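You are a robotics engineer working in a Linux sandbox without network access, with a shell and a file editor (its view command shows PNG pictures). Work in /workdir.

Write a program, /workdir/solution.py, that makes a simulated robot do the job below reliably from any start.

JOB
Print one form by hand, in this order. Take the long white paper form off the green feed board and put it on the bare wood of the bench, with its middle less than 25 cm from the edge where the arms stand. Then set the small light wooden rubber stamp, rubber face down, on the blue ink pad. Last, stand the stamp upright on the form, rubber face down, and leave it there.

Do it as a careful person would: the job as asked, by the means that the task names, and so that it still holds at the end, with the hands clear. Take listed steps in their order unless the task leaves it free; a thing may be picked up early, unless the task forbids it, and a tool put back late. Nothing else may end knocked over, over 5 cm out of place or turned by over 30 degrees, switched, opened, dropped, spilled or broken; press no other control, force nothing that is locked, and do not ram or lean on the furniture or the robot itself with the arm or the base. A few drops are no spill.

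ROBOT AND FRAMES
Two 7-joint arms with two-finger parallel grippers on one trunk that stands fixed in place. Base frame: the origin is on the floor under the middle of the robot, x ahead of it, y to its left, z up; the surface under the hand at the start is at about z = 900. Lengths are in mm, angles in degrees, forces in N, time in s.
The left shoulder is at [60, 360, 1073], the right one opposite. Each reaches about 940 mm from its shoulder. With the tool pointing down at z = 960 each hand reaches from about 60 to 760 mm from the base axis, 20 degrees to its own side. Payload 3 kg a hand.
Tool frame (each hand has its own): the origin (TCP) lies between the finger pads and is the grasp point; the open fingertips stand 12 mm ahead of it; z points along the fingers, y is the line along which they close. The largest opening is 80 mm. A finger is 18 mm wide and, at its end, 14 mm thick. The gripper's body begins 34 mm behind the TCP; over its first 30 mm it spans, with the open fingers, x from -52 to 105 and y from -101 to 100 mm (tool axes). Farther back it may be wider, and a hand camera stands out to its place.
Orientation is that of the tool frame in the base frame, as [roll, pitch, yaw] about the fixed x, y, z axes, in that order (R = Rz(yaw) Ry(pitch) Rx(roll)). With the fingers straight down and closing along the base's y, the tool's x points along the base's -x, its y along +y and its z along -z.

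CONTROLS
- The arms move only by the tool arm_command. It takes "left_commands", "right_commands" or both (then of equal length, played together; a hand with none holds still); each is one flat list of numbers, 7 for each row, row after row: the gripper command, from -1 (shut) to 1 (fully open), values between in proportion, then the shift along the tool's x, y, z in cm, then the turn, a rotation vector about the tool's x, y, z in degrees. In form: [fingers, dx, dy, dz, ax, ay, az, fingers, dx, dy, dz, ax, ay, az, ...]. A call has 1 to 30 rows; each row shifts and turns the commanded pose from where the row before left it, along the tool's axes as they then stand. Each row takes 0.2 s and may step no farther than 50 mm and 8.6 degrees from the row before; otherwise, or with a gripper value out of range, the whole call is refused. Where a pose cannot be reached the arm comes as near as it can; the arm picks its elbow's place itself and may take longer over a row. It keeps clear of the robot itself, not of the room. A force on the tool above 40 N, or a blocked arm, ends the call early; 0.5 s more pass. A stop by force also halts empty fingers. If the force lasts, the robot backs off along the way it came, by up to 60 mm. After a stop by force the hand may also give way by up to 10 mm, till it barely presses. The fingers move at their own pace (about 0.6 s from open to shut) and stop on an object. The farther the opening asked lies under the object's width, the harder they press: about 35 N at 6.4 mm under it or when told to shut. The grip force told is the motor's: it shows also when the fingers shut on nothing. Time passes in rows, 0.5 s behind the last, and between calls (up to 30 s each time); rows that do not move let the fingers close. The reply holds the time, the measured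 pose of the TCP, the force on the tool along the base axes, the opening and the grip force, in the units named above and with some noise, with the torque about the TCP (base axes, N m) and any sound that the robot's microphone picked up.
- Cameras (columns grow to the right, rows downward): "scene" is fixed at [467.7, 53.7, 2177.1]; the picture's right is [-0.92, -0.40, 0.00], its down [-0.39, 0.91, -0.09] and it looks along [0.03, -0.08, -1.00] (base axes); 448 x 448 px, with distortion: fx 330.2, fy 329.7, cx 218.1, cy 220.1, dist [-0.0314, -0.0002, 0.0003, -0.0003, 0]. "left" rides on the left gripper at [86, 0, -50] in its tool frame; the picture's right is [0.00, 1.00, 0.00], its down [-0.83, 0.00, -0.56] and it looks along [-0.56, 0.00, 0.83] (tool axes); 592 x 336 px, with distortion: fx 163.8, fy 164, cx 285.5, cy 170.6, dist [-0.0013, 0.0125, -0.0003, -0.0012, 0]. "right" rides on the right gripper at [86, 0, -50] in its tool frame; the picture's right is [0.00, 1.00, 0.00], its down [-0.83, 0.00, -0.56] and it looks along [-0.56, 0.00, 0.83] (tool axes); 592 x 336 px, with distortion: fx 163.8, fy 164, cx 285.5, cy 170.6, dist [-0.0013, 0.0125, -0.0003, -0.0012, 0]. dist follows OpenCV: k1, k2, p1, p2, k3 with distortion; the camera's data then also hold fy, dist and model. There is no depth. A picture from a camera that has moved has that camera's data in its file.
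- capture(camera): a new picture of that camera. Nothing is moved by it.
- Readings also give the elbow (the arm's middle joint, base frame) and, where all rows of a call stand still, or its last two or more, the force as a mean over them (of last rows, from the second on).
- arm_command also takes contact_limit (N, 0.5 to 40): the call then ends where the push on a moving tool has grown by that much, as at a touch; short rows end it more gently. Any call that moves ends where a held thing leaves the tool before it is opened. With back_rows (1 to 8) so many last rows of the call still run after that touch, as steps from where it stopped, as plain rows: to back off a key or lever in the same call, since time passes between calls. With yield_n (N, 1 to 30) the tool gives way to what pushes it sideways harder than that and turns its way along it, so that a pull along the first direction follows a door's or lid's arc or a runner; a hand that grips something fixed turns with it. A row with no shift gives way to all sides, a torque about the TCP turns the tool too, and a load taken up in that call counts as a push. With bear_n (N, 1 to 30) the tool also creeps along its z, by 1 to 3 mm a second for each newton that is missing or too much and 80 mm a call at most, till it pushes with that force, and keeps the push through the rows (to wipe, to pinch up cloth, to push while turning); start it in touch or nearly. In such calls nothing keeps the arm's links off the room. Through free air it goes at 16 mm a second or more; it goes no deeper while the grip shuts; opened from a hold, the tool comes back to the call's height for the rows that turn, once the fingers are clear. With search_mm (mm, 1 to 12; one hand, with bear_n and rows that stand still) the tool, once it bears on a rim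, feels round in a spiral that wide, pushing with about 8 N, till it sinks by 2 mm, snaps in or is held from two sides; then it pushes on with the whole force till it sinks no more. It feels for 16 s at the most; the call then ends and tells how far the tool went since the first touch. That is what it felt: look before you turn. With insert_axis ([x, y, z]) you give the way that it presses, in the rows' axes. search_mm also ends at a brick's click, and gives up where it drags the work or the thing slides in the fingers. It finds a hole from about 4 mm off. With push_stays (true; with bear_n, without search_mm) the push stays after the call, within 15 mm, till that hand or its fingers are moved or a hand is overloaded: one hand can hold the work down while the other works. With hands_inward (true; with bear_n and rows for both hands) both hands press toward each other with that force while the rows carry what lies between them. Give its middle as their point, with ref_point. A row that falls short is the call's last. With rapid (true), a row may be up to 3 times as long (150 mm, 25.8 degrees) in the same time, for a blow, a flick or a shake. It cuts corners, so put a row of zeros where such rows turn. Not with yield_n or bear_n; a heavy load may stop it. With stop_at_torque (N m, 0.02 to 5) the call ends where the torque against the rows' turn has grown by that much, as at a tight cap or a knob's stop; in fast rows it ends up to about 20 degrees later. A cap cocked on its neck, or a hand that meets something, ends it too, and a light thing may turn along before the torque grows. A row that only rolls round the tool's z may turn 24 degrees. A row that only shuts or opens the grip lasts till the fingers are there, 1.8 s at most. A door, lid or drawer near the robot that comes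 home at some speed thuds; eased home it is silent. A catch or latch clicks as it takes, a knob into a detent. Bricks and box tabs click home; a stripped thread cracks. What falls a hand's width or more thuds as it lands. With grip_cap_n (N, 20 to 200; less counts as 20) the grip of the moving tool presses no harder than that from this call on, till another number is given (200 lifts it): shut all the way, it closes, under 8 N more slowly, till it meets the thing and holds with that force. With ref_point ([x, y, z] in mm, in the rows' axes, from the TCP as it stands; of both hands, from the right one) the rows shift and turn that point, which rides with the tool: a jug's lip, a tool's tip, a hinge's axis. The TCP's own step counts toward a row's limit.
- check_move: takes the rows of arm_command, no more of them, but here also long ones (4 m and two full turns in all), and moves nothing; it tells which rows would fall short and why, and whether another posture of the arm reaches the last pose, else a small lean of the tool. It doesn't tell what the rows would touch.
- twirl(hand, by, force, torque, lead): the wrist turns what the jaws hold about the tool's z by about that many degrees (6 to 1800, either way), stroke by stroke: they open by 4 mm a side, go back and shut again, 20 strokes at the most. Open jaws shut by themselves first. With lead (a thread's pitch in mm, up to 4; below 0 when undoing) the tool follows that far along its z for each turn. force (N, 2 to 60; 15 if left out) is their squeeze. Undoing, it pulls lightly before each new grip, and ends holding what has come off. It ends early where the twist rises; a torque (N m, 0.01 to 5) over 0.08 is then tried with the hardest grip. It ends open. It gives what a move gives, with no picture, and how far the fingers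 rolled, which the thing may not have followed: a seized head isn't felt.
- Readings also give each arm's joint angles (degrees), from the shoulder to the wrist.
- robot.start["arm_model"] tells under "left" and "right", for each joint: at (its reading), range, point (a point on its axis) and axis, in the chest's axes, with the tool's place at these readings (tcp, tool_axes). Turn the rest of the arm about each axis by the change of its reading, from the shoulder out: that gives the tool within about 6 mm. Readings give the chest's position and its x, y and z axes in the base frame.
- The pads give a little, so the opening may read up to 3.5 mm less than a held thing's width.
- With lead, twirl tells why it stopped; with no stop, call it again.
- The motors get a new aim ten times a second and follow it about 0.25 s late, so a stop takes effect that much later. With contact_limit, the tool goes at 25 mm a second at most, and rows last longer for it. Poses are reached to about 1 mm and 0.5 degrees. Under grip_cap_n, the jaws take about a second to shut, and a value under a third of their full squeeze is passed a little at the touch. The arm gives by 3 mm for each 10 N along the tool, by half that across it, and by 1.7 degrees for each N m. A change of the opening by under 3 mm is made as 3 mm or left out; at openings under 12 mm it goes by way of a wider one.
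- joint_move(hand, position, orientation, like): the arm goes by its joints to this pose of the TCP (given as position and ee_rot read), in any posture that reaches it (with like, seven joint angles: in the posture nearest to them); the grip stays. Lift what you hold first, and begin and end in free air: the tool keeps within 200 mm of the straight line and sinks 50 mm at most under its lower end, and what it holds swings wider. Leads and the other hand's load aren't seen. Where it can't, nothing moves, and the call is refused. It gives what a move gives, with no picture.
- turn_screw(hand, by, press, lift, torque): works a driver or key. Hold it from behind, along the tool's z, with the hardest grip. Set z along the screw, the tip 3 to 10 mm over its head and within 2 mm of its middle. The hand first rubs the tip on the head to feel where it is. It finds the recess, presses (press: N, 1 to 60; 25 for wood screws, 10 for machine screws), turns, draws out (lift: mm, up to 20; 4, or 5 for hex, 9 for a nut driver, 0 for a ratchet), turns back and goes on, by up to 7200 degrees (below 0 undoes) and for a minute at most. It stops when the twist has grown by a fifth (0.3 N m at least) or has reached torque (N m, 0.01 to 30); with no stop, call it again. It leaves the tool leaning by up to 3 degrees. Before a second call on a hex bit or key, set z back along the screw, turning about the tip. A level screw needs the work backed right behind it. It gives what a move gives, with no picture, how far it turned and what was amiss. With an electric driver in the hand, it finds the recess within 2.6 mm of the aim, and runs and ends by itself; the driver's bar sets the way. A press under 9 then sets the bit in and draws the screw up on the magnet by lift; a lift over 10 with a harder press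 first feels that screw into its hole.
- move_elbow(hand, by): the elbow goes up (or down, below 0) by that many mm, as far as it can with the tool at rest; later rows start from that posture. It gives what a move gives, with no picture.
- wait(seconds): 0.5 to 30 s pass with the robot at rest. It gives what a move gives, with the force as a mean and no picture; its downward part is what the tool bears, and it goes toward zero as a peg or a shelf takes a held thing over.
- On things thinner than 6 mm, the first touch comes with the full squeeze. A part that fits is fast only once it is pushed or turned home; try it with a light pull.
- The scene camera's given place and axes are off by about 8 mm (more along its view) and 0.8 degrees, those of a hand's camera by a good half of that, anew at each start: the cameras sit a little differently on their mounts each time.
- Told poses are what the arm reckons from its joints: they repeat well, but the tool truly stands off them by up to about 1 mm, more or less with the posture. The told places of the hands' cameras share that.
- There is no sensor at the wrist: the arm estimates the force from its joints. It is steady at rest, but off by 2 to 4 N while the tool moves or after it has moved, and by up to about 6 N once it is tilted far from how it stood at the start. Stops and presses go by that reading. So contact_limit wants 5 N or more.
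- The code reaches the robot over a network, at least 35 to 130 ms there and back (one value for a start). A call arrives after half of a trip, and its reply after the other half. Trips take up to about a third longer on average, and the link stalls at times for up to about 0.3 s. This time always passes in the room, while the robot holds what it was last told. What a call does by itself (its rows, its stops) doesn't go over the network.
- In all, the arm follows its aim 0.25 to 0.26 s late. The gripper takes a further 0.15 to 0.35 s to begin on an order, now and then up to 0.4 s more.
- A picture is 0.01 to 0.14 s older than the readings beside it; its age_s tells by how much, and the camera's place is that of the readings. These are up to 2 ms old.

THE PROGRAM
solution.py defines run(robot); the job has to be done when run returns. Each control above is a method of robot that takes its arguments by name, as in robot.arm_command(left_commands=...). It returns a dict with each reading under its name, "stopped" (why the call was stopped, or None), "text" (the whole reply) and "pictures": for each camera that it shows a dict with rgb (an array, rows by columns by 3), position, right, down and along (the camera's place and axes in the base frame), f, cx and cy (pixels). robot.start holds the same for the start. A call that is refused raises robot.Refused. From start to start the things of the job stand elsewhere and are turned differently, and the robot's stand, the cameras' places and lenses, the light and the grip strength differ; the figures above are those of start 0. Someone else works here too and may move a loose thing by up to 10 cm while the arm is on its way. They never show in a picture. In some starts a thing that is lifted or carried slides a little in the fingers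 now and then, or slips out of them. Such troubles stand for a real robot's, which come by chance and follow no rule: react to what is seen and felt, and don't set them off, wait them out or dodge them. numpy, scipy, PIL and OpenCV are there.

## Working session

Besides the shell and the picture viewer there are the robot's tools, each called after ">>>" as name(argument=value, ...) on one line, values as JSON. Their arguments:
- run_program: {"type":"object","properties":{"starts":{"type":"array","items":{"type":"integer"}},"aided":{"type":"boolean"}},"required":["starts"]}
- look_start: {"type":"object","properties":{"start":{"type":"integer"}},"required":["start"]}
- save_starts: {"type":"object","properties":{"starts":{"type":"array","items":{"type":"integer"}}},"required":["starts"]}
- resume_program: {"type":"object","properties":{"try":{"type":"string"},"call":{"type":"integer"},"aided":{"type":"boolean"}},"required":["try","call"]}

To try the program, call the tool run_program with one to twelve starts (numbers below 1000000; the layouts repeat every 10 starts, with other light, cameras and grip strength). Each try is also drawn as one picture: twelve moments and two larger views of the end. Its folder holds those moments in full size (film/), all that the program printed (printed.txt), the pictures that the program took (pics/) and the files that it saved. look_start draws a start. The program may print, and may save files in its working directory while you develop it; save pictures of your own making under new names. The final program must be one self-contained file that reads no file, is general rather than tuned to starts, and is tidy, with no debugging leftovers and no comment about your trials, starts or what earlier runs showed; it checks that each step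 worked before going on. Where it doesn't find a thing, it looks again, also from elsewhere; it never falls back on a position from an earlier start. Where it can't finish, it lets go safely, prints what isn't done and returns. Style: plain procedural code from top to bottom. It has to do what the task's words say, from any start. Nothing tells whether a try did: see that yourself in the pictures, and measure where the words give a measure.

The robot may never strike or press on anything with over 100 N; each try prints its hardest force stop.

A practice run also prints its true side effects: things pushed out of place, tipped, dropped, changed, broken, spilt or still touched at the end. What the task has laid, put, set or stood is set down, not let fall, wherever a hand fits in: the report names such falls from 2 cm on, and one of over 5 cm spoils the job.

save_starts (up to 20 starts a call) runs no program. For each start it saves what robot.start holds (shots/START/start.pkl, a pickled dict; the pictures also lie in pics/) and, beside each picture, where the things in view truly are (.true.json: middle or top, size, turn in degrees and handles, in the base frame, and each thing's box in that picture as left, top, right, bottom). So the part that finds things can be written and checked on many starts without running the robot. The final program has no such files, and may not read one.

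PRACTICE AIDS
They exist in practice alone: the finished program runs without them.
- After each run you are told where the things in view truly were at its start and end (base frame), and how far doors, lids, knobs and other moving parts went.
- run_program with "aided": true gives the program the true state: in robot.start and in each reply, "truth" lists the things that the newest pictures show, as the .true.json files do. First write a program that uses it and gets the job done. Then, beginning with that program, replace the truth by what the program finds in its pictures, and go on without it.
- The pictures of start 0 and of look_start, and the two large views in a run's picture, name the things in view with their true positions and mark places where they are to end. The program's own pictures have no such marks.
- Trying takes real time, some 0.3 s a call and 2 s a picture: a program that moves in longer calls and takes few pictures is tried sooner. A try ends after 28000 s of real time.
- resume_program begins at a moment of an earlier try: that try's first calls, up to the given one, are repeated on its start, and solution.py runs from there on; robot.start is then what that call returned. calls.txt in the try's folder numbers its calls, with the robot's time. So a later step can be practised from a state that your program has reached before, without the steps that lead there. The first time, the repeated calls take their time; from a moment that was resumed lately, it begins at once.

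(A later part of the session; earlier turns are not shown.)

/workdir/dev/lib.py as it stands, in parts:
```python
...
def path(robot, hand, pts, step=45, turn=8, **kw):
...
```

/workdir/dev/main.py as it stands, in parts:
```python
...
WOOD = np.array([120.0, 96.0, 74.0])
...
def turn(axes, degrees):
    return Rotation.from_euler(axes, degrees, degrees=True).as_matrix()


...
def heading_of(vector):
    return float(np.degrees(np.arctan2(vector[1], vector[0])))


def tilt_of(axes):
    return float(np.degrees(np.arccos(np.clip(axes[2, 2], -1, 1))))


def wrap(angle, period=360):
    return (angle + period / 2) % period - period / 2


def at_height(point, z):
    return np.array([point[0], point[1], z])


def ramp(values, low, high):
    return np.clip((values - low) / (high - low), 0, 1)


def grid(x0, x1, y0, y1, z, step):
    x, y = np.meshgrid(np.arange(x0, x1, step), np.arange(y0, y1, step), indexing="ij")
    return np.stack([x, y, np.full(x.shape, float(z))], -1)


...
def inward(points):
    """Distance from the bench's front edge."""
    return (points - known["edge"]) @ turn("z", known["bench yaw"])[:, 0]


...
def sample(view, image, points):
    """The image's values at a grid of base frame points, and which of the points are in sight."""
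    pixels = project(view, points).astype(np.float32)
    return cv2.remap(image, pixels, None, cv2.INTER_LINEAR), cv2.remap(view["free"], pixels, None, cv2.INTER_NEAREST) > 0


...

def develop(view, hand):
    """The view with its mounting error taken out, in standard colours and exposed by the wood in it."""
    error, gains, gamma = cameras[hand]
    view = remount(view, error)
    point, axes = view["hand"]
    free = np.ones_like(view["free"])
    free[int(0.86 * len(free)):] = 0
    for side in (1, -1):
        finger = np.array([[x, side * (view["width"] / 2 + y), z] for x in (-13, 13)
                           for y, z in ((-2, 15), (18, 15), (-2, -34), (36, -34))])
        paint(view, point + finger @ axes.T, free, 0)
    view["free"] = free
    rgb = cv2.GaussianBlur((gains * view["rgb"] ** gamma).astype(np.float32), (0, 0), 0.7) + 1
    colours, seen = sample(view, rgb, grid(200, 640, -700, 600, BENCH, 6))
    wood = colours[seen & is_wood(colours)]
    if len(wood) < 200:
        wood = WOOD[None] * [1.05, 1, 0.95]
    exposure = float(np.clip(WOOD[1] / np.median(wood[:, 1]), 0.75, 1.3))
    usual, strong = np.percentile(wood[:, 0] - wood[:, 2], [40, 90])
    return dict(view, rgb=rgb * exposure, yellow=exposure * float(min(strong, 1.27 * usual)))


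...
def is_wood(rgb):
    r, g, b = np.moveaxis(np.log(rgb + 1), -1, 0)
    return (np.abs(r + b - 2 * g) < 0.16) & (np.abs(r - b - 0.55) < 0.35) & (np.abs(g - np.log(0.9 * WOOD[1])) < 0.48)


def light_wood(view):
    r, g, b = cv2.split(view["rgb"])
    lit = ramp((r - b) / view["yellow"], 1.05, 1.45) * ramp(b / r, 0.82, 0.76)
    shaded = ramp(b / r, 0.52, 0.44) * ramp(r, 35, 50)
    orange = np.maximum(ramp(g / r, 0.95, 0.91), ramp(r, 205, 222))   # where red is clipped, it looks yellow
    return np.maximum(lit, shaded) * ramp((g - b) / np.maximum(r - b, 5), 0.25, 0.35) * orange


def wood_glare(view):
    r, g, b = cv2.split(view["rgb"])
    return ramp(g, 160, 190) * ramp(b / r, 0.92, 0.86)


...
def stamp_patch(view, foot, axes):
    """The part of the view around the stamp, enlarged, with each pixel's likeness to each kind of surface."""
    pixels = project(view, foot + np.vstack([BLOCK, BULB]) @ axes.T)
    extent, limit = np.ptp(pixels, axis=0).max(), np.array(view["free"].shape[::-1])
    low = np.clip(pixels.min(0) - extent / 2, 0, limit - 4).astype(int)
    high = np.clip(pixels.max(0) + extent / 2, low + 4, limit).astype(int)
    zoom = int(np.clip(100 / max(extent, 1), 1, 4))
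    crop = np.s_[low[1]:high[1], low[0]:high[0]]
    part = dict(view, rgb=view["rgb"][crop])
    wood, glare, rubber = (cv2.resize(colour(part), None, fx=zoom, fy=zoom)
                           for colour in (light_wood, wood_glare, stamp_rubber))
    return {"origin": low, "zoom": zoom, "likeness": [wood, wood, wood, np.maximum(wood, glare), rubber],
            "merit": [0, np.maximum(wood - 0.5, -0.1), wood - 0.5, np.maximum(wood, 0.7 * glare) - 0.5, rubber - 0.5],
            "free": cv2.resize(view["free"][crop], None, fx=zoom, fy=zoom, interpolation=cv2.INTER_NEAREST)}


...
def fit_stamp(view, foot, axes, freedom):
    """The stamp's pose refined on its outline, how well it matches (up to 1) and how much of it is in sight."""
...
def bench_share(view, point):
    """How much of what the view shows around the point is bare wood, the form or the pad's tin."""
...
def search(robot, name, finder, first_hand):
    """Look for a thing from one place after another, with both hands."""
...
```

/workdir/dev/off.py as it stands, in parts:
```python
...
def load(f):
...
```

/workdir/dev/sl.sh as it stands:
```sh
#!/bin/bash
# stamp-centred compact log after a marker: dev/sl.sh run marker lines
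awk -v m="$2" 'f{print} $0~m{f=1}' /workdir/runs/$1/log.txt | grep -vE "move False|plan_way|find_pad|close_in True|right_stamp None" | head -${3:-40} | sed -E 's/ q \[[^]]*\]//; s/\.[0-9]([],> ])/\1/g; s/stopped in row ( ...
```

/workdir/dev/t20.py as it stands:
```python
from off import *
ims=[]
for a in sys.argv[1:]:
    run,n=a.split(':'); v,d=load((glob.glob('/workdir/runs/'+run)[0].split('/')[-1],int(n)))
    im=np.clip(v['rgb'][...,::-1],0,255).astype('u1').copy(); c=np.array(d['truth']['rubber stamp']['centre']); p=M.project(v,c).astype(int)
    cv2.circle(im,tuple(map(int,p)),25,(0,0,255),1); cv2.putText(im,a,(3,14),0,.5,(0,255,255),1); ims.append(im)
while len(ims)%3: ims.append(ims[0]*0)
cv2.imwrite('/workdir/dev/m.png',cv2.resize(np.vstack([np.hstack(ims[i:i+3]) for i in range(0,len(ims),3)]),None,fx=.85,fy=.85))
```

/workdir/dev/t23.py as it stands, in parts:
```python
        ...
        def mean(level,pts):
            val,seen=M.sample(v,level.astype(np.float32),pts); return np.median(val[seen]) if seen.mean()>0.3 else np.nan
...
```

>>> run_program(starts=[5075,5097,6002], aided=true)

```text
start 5075: the program ran to its end; ended at 208 s after 144 calls; force stops 0; side effects: none; picture: runs/020_start5075/film.png
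truly, at the start (base frame, mm): overtime form middle [908.0, -125.0, 985.0], its own corners [[916.0, 88.0, 964.0], [755.0, -277.0, 986.0], [902.0, -340.0, 987.0], [1060.0, 27.0, 986.0]], 100% lying open; front bench strip top [388.0, -79.0, 900.0], turned -85.0 degrees; rubber stamp middle [602.0, 260.0, 939.0], turned -171.0 degrees; stamp pad top [463.0, -403.0, 914.0], turned 59.0 degrees; ink pad middle [432.0, -385.0, 908.0], turned 59.0 degrees; rag middle [704.0, 80.0, 919.0], its own corners [[717.0, 88.0, 900.0], [800.0, 47.0, 920.0], [761.0, 92.0, 958.0], [592.0, 116.0, 900.0]], 26% lying open; rag middle [731.0, 193.0, 913.0], its own corners [[733.0, 210.0, 901.0], [732.0, 111.0, 900.0], [718.0, 221.0, 922.0], [750.0, 304.0, 900.0]], 26% lying open; rag middle [638.0, -57.0, 918.0], its own corners [[641.0, -55.0, 900.0], [677.0, -3.0, 914.0], [643.0, -11.0, 918.0], [534.0, -75.0, 903.0]], 20% lying open
truly, at the end (base frame, mm): overtime form middle [384.0, 101.0, 900.0], its own corners [[290.0, 295.0, 900.0], [319.0, -104.0, 900.0], [479.0, -92.0, 900.0], [449.0, 307.0, 900.0]], 100% lying open; front bench strip top [388.0, -79.0, 900.0], turned -85.0 degrees; rubber stamp middle [383.0, 103.0, 939.0], turned 96.0 degrees; stamp pad top [463.0, -403.0, 914.0], turned 59.0 degrees; ink pad middle [432.0, -385.0, 908.0], turned 59.0 degrees
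truly, parts that move: feed board turns from 0 (shut) to 35 (open) degrees: -0 at the start, -0 to -0 on the way, 0 at the end; numbering head plunger slides from 0 (shut) to 2 (open) mm: -0 at the start, -0 to -0 on the way, -0 at the end; press switch turns from 0 (shut) to 90 (open) degrees: 0 at the start, 0 to 0 on the way, 0 at the end
The form lies on the bench with the inked stamp standing on it.

start 5097: the program ran to its end; ended at 354 s after 233 calls; force stops 0; side effects: none; picture: runs/020_start5097/film.png
truly, at the start (base frame, mm): overtime form middle [873.0, -202.0, 985.0], its own corners [[917.0, 7.0, 964.0], [697.0, -326.0, 986.0], [831.0, -413.0, 987.0], [1049.0, -78.0, 986.0]], 100% lying open; front bench strip top [369.0, -69.0, 900.0], turned -95.0 degrees; rubber stamp middle [618.0, 345.0, 939.0], turned -40.0 degrees; stamp pad top [469.0, -336.0, 914.0], turned 14.0 degrees; ink pad middle [460.0, -301.0, 908.0], turned 14.0 degrees; rag middle [618.0, -89.0, 918.0], its own corners [[622.0, -88.0, 900.0], [667.0, -43.0, 914.0], [631.0, -44.0, 918.0], [514.0, -89.0, 903.0]], 20% lying open; rag middle [707.0, 34.0, 919.0], its own corners [[721.0, 41.0, 900.0], [796.0, -14.0, 920.0], [766.0, 37.0, 958.0], [603.0, 89.0, 900.0]], 26% lying open; rag middle [753.0, 141.0, 913.0], its own corners [[758.0, 158.0, 901.0], [740.0, 61.0, 900.0], [745.0, 171.0, 922.0], [790.0, 248.0, 900.0]], 26% lying open
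truly, at the end (base frame, mm): overtime form middle [389.0, 102.0, 900.0], its own corners [[326.0, 308.0, 900.0], [292.0, -91.0, 900.0], [452.0, -104.0, 900.0], [485.0, 295.0, 900.0]], 100% lying open; front bench strip top [369.0, -69.0, 900.0], turned -95.0 degrees; rubber stamp middle [388.0, 102.0, 939.0], turned -93.0 degrees; stamp pad top [469.0, -336.0, 914.0], turned 14.0 degrees; ink pad middle [460.0, -301.0, 908.0], turned 14.0 degrees
truly, parts that move: feed board turns from 0 (shut) to 35 (open) degrees: -0 at the start, -0 to -0 on the way, -0 at the end; numbering head plunger slides from 0 (shut) to 2 (open) mm: -0 at the start, -0 to -0 on the way, -0 at the end
The form lies on the bench with the inked stamp standing on it.

start 6002: the program ran to its end; ended at 172 s after 115 calls; force stops 0; side effects: none; picture: runs/020_start6002/film.png
truly, at the start (base frame, mm): overtime form middle [838.0, -139.0, 985.0], its own corners [[858.0, 73.0, 964.0], [677.0, -282.0, 986.0], [820.0, -354.0, 987.0], [999.0, 4.0, 986.0]], 100% lying open; front bench strip top [322.0, -63.0, 900.0], turned -88.0 degrees; rubber stamp middle [561.0, 426.0, 939.0], turned 136.0 degrees; stamp pad top [337.0, -511.0, 914.0], turned 94.0 degrees; rag middle [647.0, 77.0, 919.0], its own corners [[660.0, 85.0, 900.0], [740.0, 39.0, 920.0], [704.0, 86.0, 958.0], [536.0, 120.0, 900.0]], 26% lying open; rag middle [572.0, -56.0, 918.0], its own corners [[576.0, -54.0, 900.0], [615.0, -4.0, 914.0], [580.0, -10.0, 918.0], [468.0, -67.0, 903.0]], 20% lying open; rag middle [680.0, 188.0, 913.0], its own corners [[683.0, 206.0, 901.0], [676.0, 107.0, 900.0], [669.0, 217.0, 922.0], [705.0, 299.0, 900.0]], 26% lying open; numbering head middle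 [722.0, -18.0, 912.0], turned -100.0 degrees; numbering head plunger middle [736.0, -20.0, 920.0], slid to -0.0 (shut 0.0, open 2.0); plastic spacer middle [745.0, 35.0, 903.0], turned -55.0 degrees; feed board middle [865.0, -265.0, 975.0], turned to -0.0 degrees (shut 0.0, open 35.0); packing board middle [710.0, -105.0, 902.0], its own corners [[662.0, -59.0, 900.0], [657.0, -144.0, 900.0], [757.0, -150.0, 900.0], [762.0, -65.0, 900.0]], 100% lying open; ink pad middle [301.0, -514.0, 908.0], turned 94.0 degrees; small spanner middle [790.0, -18.0, 905.0], turned -78.0 degrees; tape roll middle [813.0, 34.0, 909.0], turned -88.0 degrees; lead spacer middle [790.0, -18.0, 902.0], turned -38.0 degrees
truly, at the end (base frame, mm): overtime form middle [327.0, 104.0, 900.0], its own corners [[242.0, 302.0, 900.0], [253.0, -98.0, 900.0], [413.0, -94.0, 900.0], [402.0, 306.0, 900.0]], 100% lying open; front bench strip top [322.0, -63.0, 900.0], turned -88.0 degrees; rubber stamp middle [326.0, 105.0, 939.0], turned 95.0 degrees; stamp pad top [337.0, -511.0, 914.0], turned 94.0 degrees; ink pad middle [301.0, -514.0, 908.0], turned 94.0 degrees
truly, parts that move: numbering head plunger slides from 0 (shut) to 2 (open) mm: -0 at the start, -0 to -0 on the way, -0 at the end; feed board turns from 0 (shut) to 35 (open) degrees: -0 at the start, -0 to -0 on the way, 0 at the end
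The form lies on the bench with the inked stamp standing on it.
```

```bash
cd /workdir && cp dev/main.py dev/main_v5.py; python dev/ev.py 020 330; dev/sl.sh 020_start5097 "^6[0-9] " 46 | sed -E 's/hand out of reach,approached as far as the arm can//g; s/ w (66|80|65|79) //g'; python dev/t20.py 019*5097:72 019*5097:89 019*5097:93
```

```text
5075 (144) 56:SLIP 58:carry_stamp-F
5097 (233) 61: left hand out of reach, approached as far as the arm can: r 65:lower_stamp-F 73:carry_stamp-F 76: left hand out of reach, approached as far as the arm can: r 94:pick_stamp-N 94:carry_stamp-F 115:pick_stamp-N 115:carry_stamp-F 136:pick_stamp-N 136:carry_stamp-F 157:pick_stamp-N 157:carry_stamp-F
6002 (115) 
61 [400,-336,982] w 29 left : row 2 (row 2: the arm is stretched; short by 15 mm and 0 degrees)| choose_spot [325,-325,900]|62 [324,-333,982] w 29 |63 [324,-333,982] w 29 |64 [324,-333,959] w 29 STOP14 touch|65 [324,-333,959] w 29 STOP3 touchc| lower_stamp False|66 [324,-333,959]|67 [324,-333,1017]|68 [271,379,1301]|69 [269,-380,1299]|71 <S [325,-327,939] -166 0> |73 <S [325,-327,939] -166 0> | find_form_on_bench {middle=[389,102,900] yaw=85.27 score=0.92 size=[402,163] found=[1,1,1,1]}| find_form_on_bench {middle=[388,103,900] yaw=85.29 score=0.92 size=[401,160] found=[1,1,1,1]}| find_stamp None| fs[325,-326,900] [yaw14 tilt0] 0.87}| carry_stamp False|75 <S [325,-327,939] -166 0> | find_stamp None|76 [320,-247,1130]left : row 17 (row 17: the arm would meet the other arm; short by 38 mm and 3 degrees)|79 <S [325,-327,939] -166 0> | find_stamp None|80 [270,379,1299]|82 <S [325,-327,939] -166 0> |84 <S [325,-327,939] -166 0> | find_form_on_bench {middle=[389,103,900] yaw=85.23 score=0.92 size=[402,163] found=[1,1,1,1]}| find_form_on_bench {middle=[388,103,900] yaw=85.28 score=0.92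 size=[401,160] found=[1,1,1,1]}| find_stamp None| fs[325,-326,900] [yaw14 tilt0] 0.88}| choose_spot [350,-175,900]|85 [270,-620,1301]|86 [328,-325,1070]|88 <S [325,-327,939] -166 0> | find_stamp None|89 [325,-326,1070]|91 <S [325,-327,939] -166 0> | find_stamp None|92 [326,-326,1070]|94 <S [325,-327,939] -166 0> | find_stamp None| pick_stamp None| carry_stamp False|96 <S [325,-327,939] -166 0> | find_stamp None|97 [325,-325,1109]|
```

View /workdir/dev/m.png

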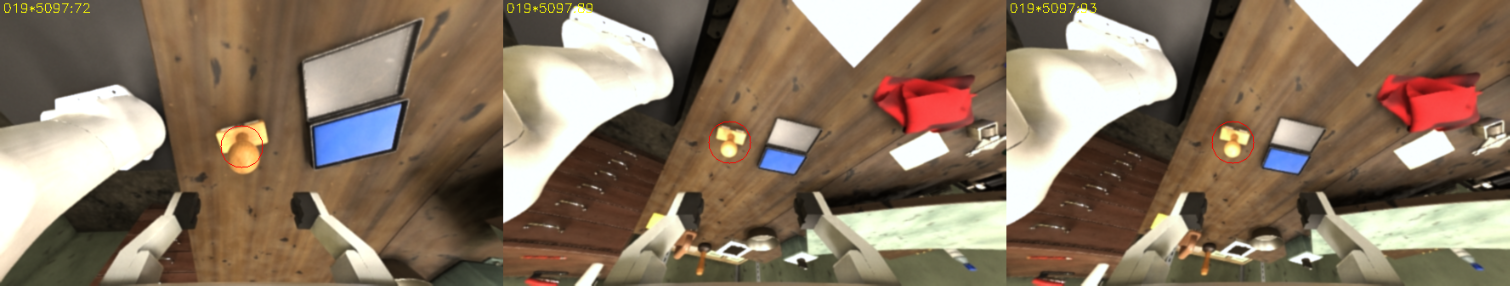

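```bash
cd /workdir/dev && cat > t28.py <<'E'
from off import *
for run,n in (('019_start5097',72),('019_start5097',89),('020_start5097',88),('020_start5097',91)):
    v,d=load((run,n)); S=d['truth']['rubber stamp']; f=M.fit_stamp(v,M.at_height(S['centre'],900),M.turn('z',S['yaw']),M.ON_A_TOP)
    ring=f['foot']+70*np.c_[np.cos(M.CIRCLE),np.sin(M.CIRCLE),0*M.CIRCLE][None]; c,seen=M.sample(v,v['rgb'],ring)
    print(n,'match %.2f share %.2f inward %.0f'%(f['match'],M.bench_share(v,f['foot']),M.inward(f['foot'])),c[0,3:14:5].round().tolist(),M.is_wood(c)[0].astype(int))
print(M.cameras)
E
python t28.py; cd ..; grep -h -E "pick_stamp \(|check_grip" runs/020_start5097/log.txt | head -6; python - <<'E'
import glob,re
n=k=0
for f in sorted(glob.glob('/workdir/runs/0[012][0-9]_*/log.txt')):
    last=None
    for l in open(f):
        if 'pick_stamp (' in l: last=l.split('(')[1]
        if 'check_grip (' in l:
            n+=1
            if l.split('(')[1]!=last: k+=1; print(f.split('/')[-2],last.strip(),'->',l.split('(')[1].strip()); last=l.split('(')[1]
print(n,k)
E
```

```text
72 match 0.73 share 0.90 inward 102 [[115.0, 91.0, 65.0], [112.0, 81.0, 52.0], [121.0, 91.0, 64.0]] [1 1 1 1 1 1 1 1 1 1 1 1 0 1 1 1]
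89 match 0.55 share 0.88 inward 96 [[148.0, 117.0, 84.0], [117.0, 84.0, 54.0], [252.0, 256.0, 198.0]] [1 1 1 1 1 1 1 1 1 1 1 1 0 0 1 1]
88 match 0.62 share 0.90 inward 103 [[155.0, 124.0, 88.0], [140.0, 103.0, 68.0], [126.0, 95.0, 66.0]] [1 1 1 1 1 1 1 1 1 1 1 1 1 1 1 1]
91 match 0.74 share 0.96 inward 102 [[148.0, 117.0, 84.0], [135.0, 100.0, 67.0], [136.0, 105.0, 75.0]] [1 1 1 1 1 1 1 1 1 1 1 1 1 1 1 1]
{'left': (array([-2.45801757, -1.130652  ,  0.69371254,  0.65977066, -0.36375582,
        0.12248321]), array([0.04122726, 0.04200071, 0.04413837]), np.float64(1.5550254836258646))}
    pick_stamp ([-0.5, -0.1, 58.2], [yaw67 tilt180])
    check_grip ([3.7, -0.3, 53.2], [yaw68 tilt173])
    pick_stamp ([0.3, 0.2, 57.6], [yaw174 tilt180])
    check_grip ([0.3, 0.2, 57.6], [yaw174 tilt180])
    pick_stamp ([-0.2, 0.3, 59.3], [yaw171 tilt180])
    check_grip ([-5.0, 1.2, 63.2], [yaw170 tilt179])
007_start100 [0.2, 0.3, 58.5], [yaw145 tilt180]) -> [-0.7, 0.6, 61.3], [yaw138 tilt177])
007_start122 [0.1, 0.4, 57.2], [yaw98 tilt180]) -> [-4.5, 1.6, 61.9], [yaw96 tilt178])
007_start155 [0.1, -0.0, 57.7], [yaw159 tilt180]) -> [-5.1, 0.6, 61.6], [yaw160 tilt178])
007_start177 [0.3, -0.2, 58.3], [yaw38 tilt180]) -> [-2.5, 0.2, 69.7], [yaw39 tilt180])
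007_start177 [0.2, 0.0, 58.5], [yaw154 tilt180]) -> [-5.5, 1.0, 64.2], [yaw152 tilt177])
007_start188 [-0.3, 0.2, 58.6], [yaw112 tilt180]) -> [1.1, 0.1, 69.7], [yaw115 tilt176])
007_start188 [0.1, -0.1, 58.4], [yaw-166 tilt180]) -> [-3.1, 6.5, 57.8], [yaw-171 tilt174])
008_start213 [-0.3, 0.3, 58.0], [yaw163 tilt180]) -> [-3.1, 0.8, 65.5], [yaw161 tilt178])
010_start3034 [0.7, -0.2, 58.1], [yaw111 tilt180]) -> [-1.5, 0.2, 65.4], [yaw106 tilt180])
010_start3067 [0.3, -0.1, 58.0], [yaw153 tilt180]) -> [-5.2, 0.3, 62.1], [yaw152 tilt178])
013_start4100 [-0.0, -0.1, 57.8], [yaw142 tilt180]) -> [-0.4, -4.9, 62.1], [yaw137 tilt173])
013_start4544 [-0.0, -0.0, 57.2], [yaw115 tilt180]) -> [-0.9, -0.0, 59.2], [yaw108 tilt179])
013_start4766 [-0.3, 0.1, 57.5], [yaw-7 tilt180]) -> [-0.1, -0.3, 66.7], [yaw-8 tilt178])
013_start4877 [0.0, 0.0, 57.2], [yaw153 tilt180]) -> [-5.4, 0.0, 62.1], [yaw151 tilt178])
019_start5097 [-0.1, 0.0, 57.3], [yaw70 tilt180]) -> [4.1, -1.3, 53.0], [yaw74 tilt171])
020_start5075 [0.1, 0.0, 57.4], [yaw151 tilt180]) -> [2.4, -1.6, 80.1], [yaw152 tilt177])
020_start5075 [0.6, 0.0, 59.2], [yaw-109 tilt180]) -> [3.8, -0.6, 55.2], [yaw-103 tilt178])
020_start5097 [-0.5, -0.1, 58.2], [yaw67 tilt180]) -> [3.7, -0.3, 53.2], [yaw68 tilt173])
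020_start5097 [-0.2, 0.3, 59.3], [yaw171 tilt180]) -> [-5.0, 1.2, 63.2], [yaw170 tilt179])
020_start6002 [0.2, -0.1, 58.3], [yaw86 tilt180]) -> [-5.2, -0.1, 61.7], [yaw83 tilt179])
182 20
```

```bash
cd /workdir/dev && cat > t29.py <<'E'
from off import *
import re
rows=[]
for f in sorted(glob.glob('/workdir/runs/0[012][0-9]_*/log.txt')):
    last=None
    for l in open(f):
        m=re.match(r'(\d+) capture',l)
        if m: n=int(m[1])
        if 'pick_stamp (' in l: first=np.array(eval(l.split('(')[1].split(']')[0]+']')); yaw=float(re.search(r'yaw(-?\d+)',l)[1])
        if 'check_grip (' in l:
            g=np.array(eval(l.split('(')[1].split(']')[0]+']')); p=os.path.dirname(f)+f'/c{n:03d}.pkl'
            d=pickle.load(open(p,'rb')); S=d['truth'].get('rubber stamp')
            if S is None: continue
            h=d['hand']; P=np.array(d['readings'][h+'_position']); A=M.turn('xyz',d['readings'][h+'_ee_rot'])
            true=(np.array(S['centre'])-[0,0,39]-P)@A
            rows.append((p,first,g,true,S['tilt'],yaw))
pickle.dump(rows,open('/tmp/grips.pkl','wb'))
for p,first,g,true,t,_ in rows:
    if np.abs(g-first).max()>0.1 or np.linalg.norm(true-first)>5 or t>3: print(p[-14:-4],'seen',(g-first).round().astype(int),'true',(true-first).round().astype(int),'tilt',t)
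E
python t29.py; cd ..; python dev/sv.py 019*5097:72 019*5097:89 020*5097:88
```

```text
rt100/c095 seen [-1  0  3] true [2 0 0] tilt 0
rt122/c077 seen [-5  1  5] true [1 0 0] tilt 0
rt155/c094 seen [-5  1  4] true [1 0 0] tilt 0
rt177/c056 seen [-3  0 11] true [2 0 7] tilt 0
rt177/c077 seen [-6  1  6] true [1 0 0] tilt 1
rt188/c056 seen [ 1  0 11] true [ 1  0 11] tilt 0
rt188/c077 seen [-3  7 -1] true [-1  3  0] tilt 6
rt213/c195 seen [-3  0  8] true [2 0 3] tilt 0
t3034/c093 seen [-2  0  7] true [0 1 4] tilt 0
t3067/c077 seen [-6  0  4] true [ 0  0 -1] tilt 0
t3078/c074 seen [0 0 0] true [-1  1 -1] tilt 4
t4100/c097 seen [ 0 -5  4] true [ 2 -1  0] tilt 4
t4544/c093 seen [-1  0  2] true [2 0 0] tilt 0
t4766/c075 seen [0 0 9] true [2 0 6] tilt 1
t4877/c077 seen [-5  0  5] true [ 1 -1 -1] tilt 1
t5097/c062 seen [ 4 -1 -4] true [3 0 0] tilt 0
t5075/c075 seen [ 2 -2 23] true [ 2 -1 23] tilt 2
t5075/c101 seen [ 3 -1 -4] true [ 1  0 -1] tilt 1
t5075/c105 seen [ 3 -1 -4] true [ 1 -1 -1] tilt 1
t5075/c109 seen [ 3 -1 -4] true [ 2 -2 -1] tilt 1
t5075/c113 seen [ 3 -1 -4] true [ 1 -1 -1] tilt 1
t5097/c059 seen [ 4  0 -5] true [ 2 -1  0] tilt 0
t5097/c202 seen [-5  1  4] true [1 0 0] tilt 1
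t6002/c084 seen [-5  0  3] true [0 0 0] tilt 0
```

View /workdir/dev/m.png

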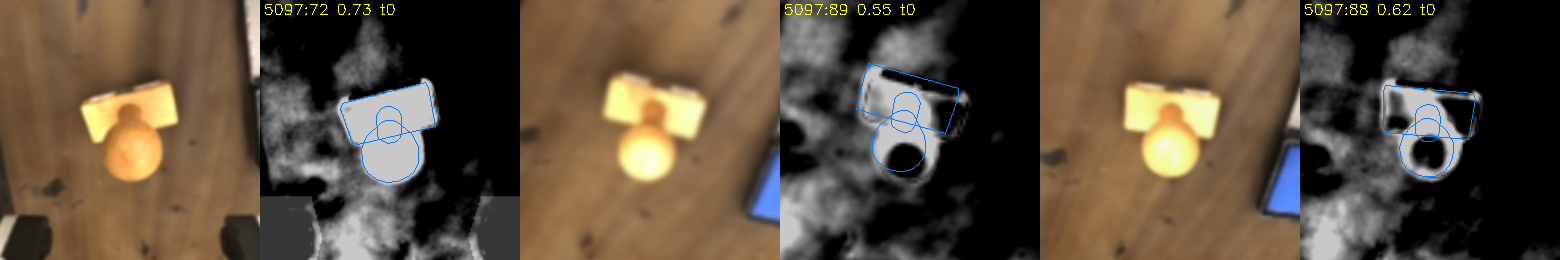

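```bash
cd /workdir/dev && python - <<'E'
s=open('main.py').read()
def rep(a,b):
    global s
    assert s.count(a)==1,(s.count(a),a)
    s=s.replace(a,b)
rep('''    usual, strong = np.percentile(wood[:, 0] - wood[:, 2], [40, 90])
    return dict(view, rgb=rgb * exposure, yellow=exposure * float(min(strong, 1.27 * usual)))
''','''    return dict(view, rgb=rgb * exposure, yellow=bench_yellow(rgb, wood) * exposure)
''')
rep('''def develop(view, hand):''','''def bench_yellow(rgb, wood):
    """For each pixel, by how much red may exceed blue in the bench's wood; more where the light is strong."""
    usual, strong = np.percentile(wood[:, 0] - wood[:, 2], [40, 90])
    nearby = cv2.medianBlur(np.clip(rgb[..., 0] - rgb[..., 2], 0, 255).astype(np.uint8), 141)
    return np.maximum(1.15 * nearby.astype(np.float32), float(min(strong, 1.27 * usual)))


def develop(view, hand):''')
a=s.index('    lit = ramp((r - b) / view["yellow"]'); b=s.index('def wood_glare')
s=s[:a]+'''    lit = ramp((r - b) / view["yellow"], 1.05, 1.45) * ramp(b / r, 0.82, 0.76)
    shaded = ramp(b / r, 0.52, 0.44) * ramp(r, 35, 50)
    orange = ramp((g - b) / np.maximum(r - b, 5), 0.25, 0.35) * ramp(g / r, 0.95, 0.91)
    overexposed = ramp(r, 205, 222) * ramp(g / r, 0.85, 0.9) * ramp(b / r, 0.83, 0.77)
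    return np.maximum(np.maximum(lit, shaded) * orange, overexposed)


'''+s[b:]
rep('part = dict(view, rgb=view["rgb"][crop])','part = dict(view, rgb=view["rgb"][crop], yellow=view["yellow"][crop])')
open('main.py','w').write(s)
E
python t28.py | cut -c1-30; cat > t30.py <<'E'
from off import *
from multiprocessing import Pool
FREE={'any':M.ANY_WAY,'z+rot':np.diag([4.0,4,5,6,6,8])[2:],'y,z+rot':None}
def job(r):
    cv2.setNumThreads(1)
    p,first,g,true,t,yaw=r; v,d=load(p); P,A=v['hand']; ax=A@M.turn('z',yaw)@np.diag([1.,-1,-1]); out=[]
    for k,fr in FREE.items():
        if fr is None: fr=np.vstack([np.r_[3*A[:,1],0,0,0],FREE['z+rot']])
        f=M.fit_stamp(v,P+A@first,ax,fr); e=(f['foot']-P)@A-true
        out.append([*e,M.tilt_of(f['axes'])-t,M.wrap(M.heading_of(f['axes'][:,0])-d['truth']['rubber stamp']['yaw'],180),f['match']])
    return out
if __name__=="__main__":
    rows=pickle.load(open('/tmp/grips.pkl','rb'))
    with Pool(2) as p: a=np.array(p.map(job,rows))
    for i,k in enumerate(FREE):
        ok=a[:,i,5]>0.8; print(k,ok.sum(),'mean',a[ok,i].mean(0).round(1),'95%',np.percentile(np.abs(a[ok,i]),95,axis=0).round(1),'max',np.abs(a[ok,i]).max(0).round(1))
    for r,x in zip(rows,a):
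        if r[3][2]-r[1][2]>5: print(round(r[3][2]-r[1][2]),x[1].round(1))
E
OMP_NUM_THREADS=1 python t30.py;  cd ..; python dev/sv.py 019*5097:72 019*5097:89 020*5097:88
```

```text
72 match 0.73 share 0.90 inwar
89 match 0.64 share 0.88 inwar
88 match 0.72 share 0.92 inwar
91 match 0.85 share 0.96 inwar
{'left': (array([-2.45801757, 
        0.12248321]), array([0
any 137 mean [-1.9 -0.1  1.7  1.6 -0.1  0.9] 95% [5.7 2.  4.6 4.3 3.3 1. ] max [11.5  6.9 20.3 15.6  5.   1. ]
z+rot 137 mean [-1.8  0.   1.1  1.5  0.   0.9] 95% [4.6 1.7 3.2 3.6 2.4 1. ] max [7.1 4.8 5.4 6.1 3.  1. ]
y,z+rot 137 mean [-1.8 -0.   1.3  1.7  0.1  0.9] 95% [5.3 1.8 3.4 4.2 3.  1. ] max [7.4 3.8 5.2 6.2 4.  1. ]
7 [-4.9  0.   2.6  2.5  1.4  0.9]
11 [-1.9 -0.4  3.2  1.6 -0.2  0.9]
6 [-2.1 -1.2  1.8  0.1 -2.   0.9]
23 [-1.4 -0.5  2.6 -0.7  0.1  1. ]
```

View /workdir/dev/m.png

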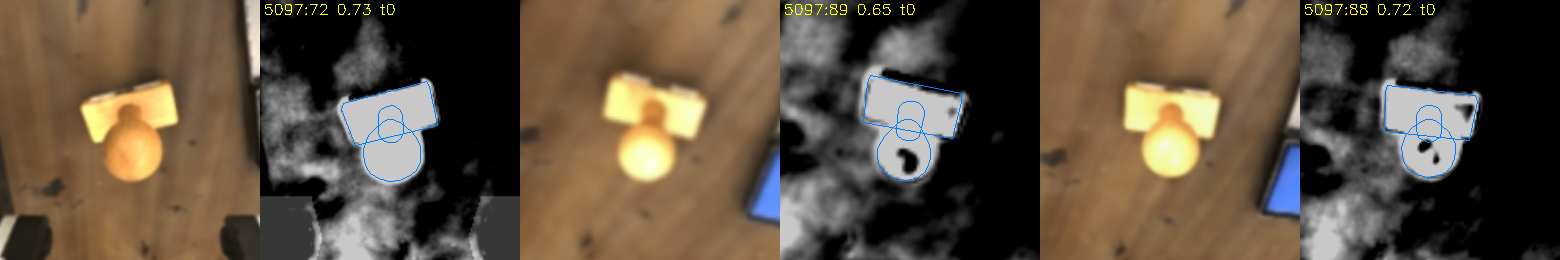

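```bash
cd /workdir/dev && cat > t31.py <<'E'
from off import *
from multiprocessing import Pool
def variant(local,q,gain):
    def lw(view):
        r,g,b=cv2.split(view["rgb"]); ramp=M.ramp
        lit=ramp((r-b)/(view["yellow"] if local else view["gy"]),1.05,1.45)*ramp(b/r,0.82,0.76)
        t=0.52 if q is None else min(0.52,gain*float(np.percentile(view["br"],q)))
        shaded=ramp(b/r,t,t-0.08)*ramp(r,35,50)
        orange=ramp((g-b)/np.maximum(r-b,5),0.25,0.35)*ramp(g/r,0.95,0.91)
        over=ramp(r,205,222)*ramp(g/r,0.85,0.9)*ramp(b/r,0.83,0.77)
        return np.maximum(np.maximum(lit,shaded)*orange,over)
    return lw
V={k:variant(*k) for k in [(0,None,1),(1,None,1),(0,5,1),(1,5,1),(0,5,.93),(1,5,.93),(1,2,.95)]}
def job(f):
    cv2.setNumThreads(1)
    d=pickle.load(open(f,'rb')); h=d['hand']; r=d['readings']; S=d['truth'].get('rubber stamp')
    if 'edge' not in d['known'] or S is None or S['tilt']>3: return
    c=np.array(S['centre']); P=np.array(r[h+'_position'])
    if np.linalg.norm((P-c)[:2])>420: return
    v,d=load(f)
    col,seen=M.sample(v,v['rgb'],M.grid(200,640,-700,600,900,6)); w=col[seen&M.is_wood(col)]
    if len(w)<200: w=M.WOOD[None]*[1.05,1,.95]
    u,s=np.percentile(w[:,0]-w[:,2],[40,90]); v['gy']=float(min(s,1.27*u)); v['br']=w[:,2]/w[:,0]
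    out=[]
    for k,fn in V.items():
        M.light_wood=fn; ft=M.fit_stamp(v,c-[0,0,39],M.turn('z',S['yaw']),M.ON_A_TOP); out.append(ft['match'])
    if ft['visible']<0.6: return
    return ('held' if np.linalg.norm(P-c)<45 else 'far' if P[2]>1150 else 'near'),f[-13:-4],out
if __name__=="__main__":
    fs=[f for f in sorted(glob.glob('/workdir/runs/0[012][0379]*/c[0-9]*.pkl')) if int(f[-7:-4])<112]
    with Pool(2) as p: R_=[r for r in p.map(job,fs) if r]
    for k in ('near','far','held'):
        rs=[r for r in R_ if r[0]==k]; a=np.array([r[2] for r in rs]); print(k,len(rs))
        for i,n in enumerate(V): print('  ',n,np.percentile(a[:,i],[0,1,3,10,50]).round(2),*[rs[j][1] for j in a[:,i].argsort()[:3]])
E
OMP_NUM_THREADS=1 timeout 570 python t31.py
```

```text
near 328
   (0, None, 1) [0.49 0.63 0.72 0.9  0.94] 5097/c077 5097/c079 5097/c094
   (1, None, 1) [0.49 0.63 0.72 0.9  0.95] 5097/c077 5097/c079 5097/c094
   (0, 5, 1) [0.6  0.78 0.86 0.91 0.94] 5097/c077 5097/c079 5097/c094
   (1, 5, 1) [0.6  0.79 0.86 0.91 0.95] 5097/c077 5097/c079 5097/c094
   (0, 5, 0.93) [0.6  0.79 0.86 0.92 0.95] 5097/c077 5097/c079 5097/c094
   (1, 5, 0.93) [0.6  0.8  0.86 0.92 0.95] 5097/c077 5097/c079 5097/c094
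   (1, 2, 0.95) [0.6  0.8  0.86 0.92 0.95] 5097/c077 5097/c079 5097/c094
far 110
   (0, None, 1) [0.69 0.69 0.7  0.8  0.85] 5097/c040 5097/c040 4211/c040
   (1, None, 1) [0.69 0.69 0.7  0.8  0.85] 5097/c040 5097/c040 4211/c040
   (0, 5, 1) [0.69 0.73 0.76 0.8  0.85] 4211/c040 t133/c044 t144/c104
   (1, 5, 1) [0.69 0.73 0.76 0.8  0.85] 4211/c040 t133/c044 t144/c104
   (0, 5, 0.93) [0.69 0.73 0.75 0.8  0.85] 4211/c040 t133/c044 t144/c104
   (1, 5, 0.93) [0.69 0.73 0.75 0.8  0.85] 4211/c040 t133/c044 t144/c104
   (1, 2, 0.95) [0.69 0.73 0.75 0.8  0.85] 4211/c040 t133/c044 t144/c104
held 225
   (0, None, 1) [0.67 0.74 0.76 0.8  0.9 ] 4099/c078 t111/c089 3012/c089
   (1, None, 1) [0.67 0.74 0.76 0.79 0.9 ] 4099/c078 t111/c089 3012/c089
   (0, 5, 1) [0.58 0.64 0.7  0.78 0.89] 3089/c078 4099/c078 4099/c061
   (1, 5, 1) [0.59 0.64 0.7  0.78 0.89] 3089/c078 4099/c078 4099/c061
   (0, 5, 0.93) [0.52 0.62 0.65 0.77 0.88] 3089/c078 4099/c078 4099/c061
   (1, 5, 0.93) [0.52 0.61 0.65 0.77 0.88] 3089/c078 4099/c078 4099/c061
   (1, 2, 0.95) [0.51 0.57 0.63 0.7  0.85] 3089/c078 4099/c078 t177/c105
```

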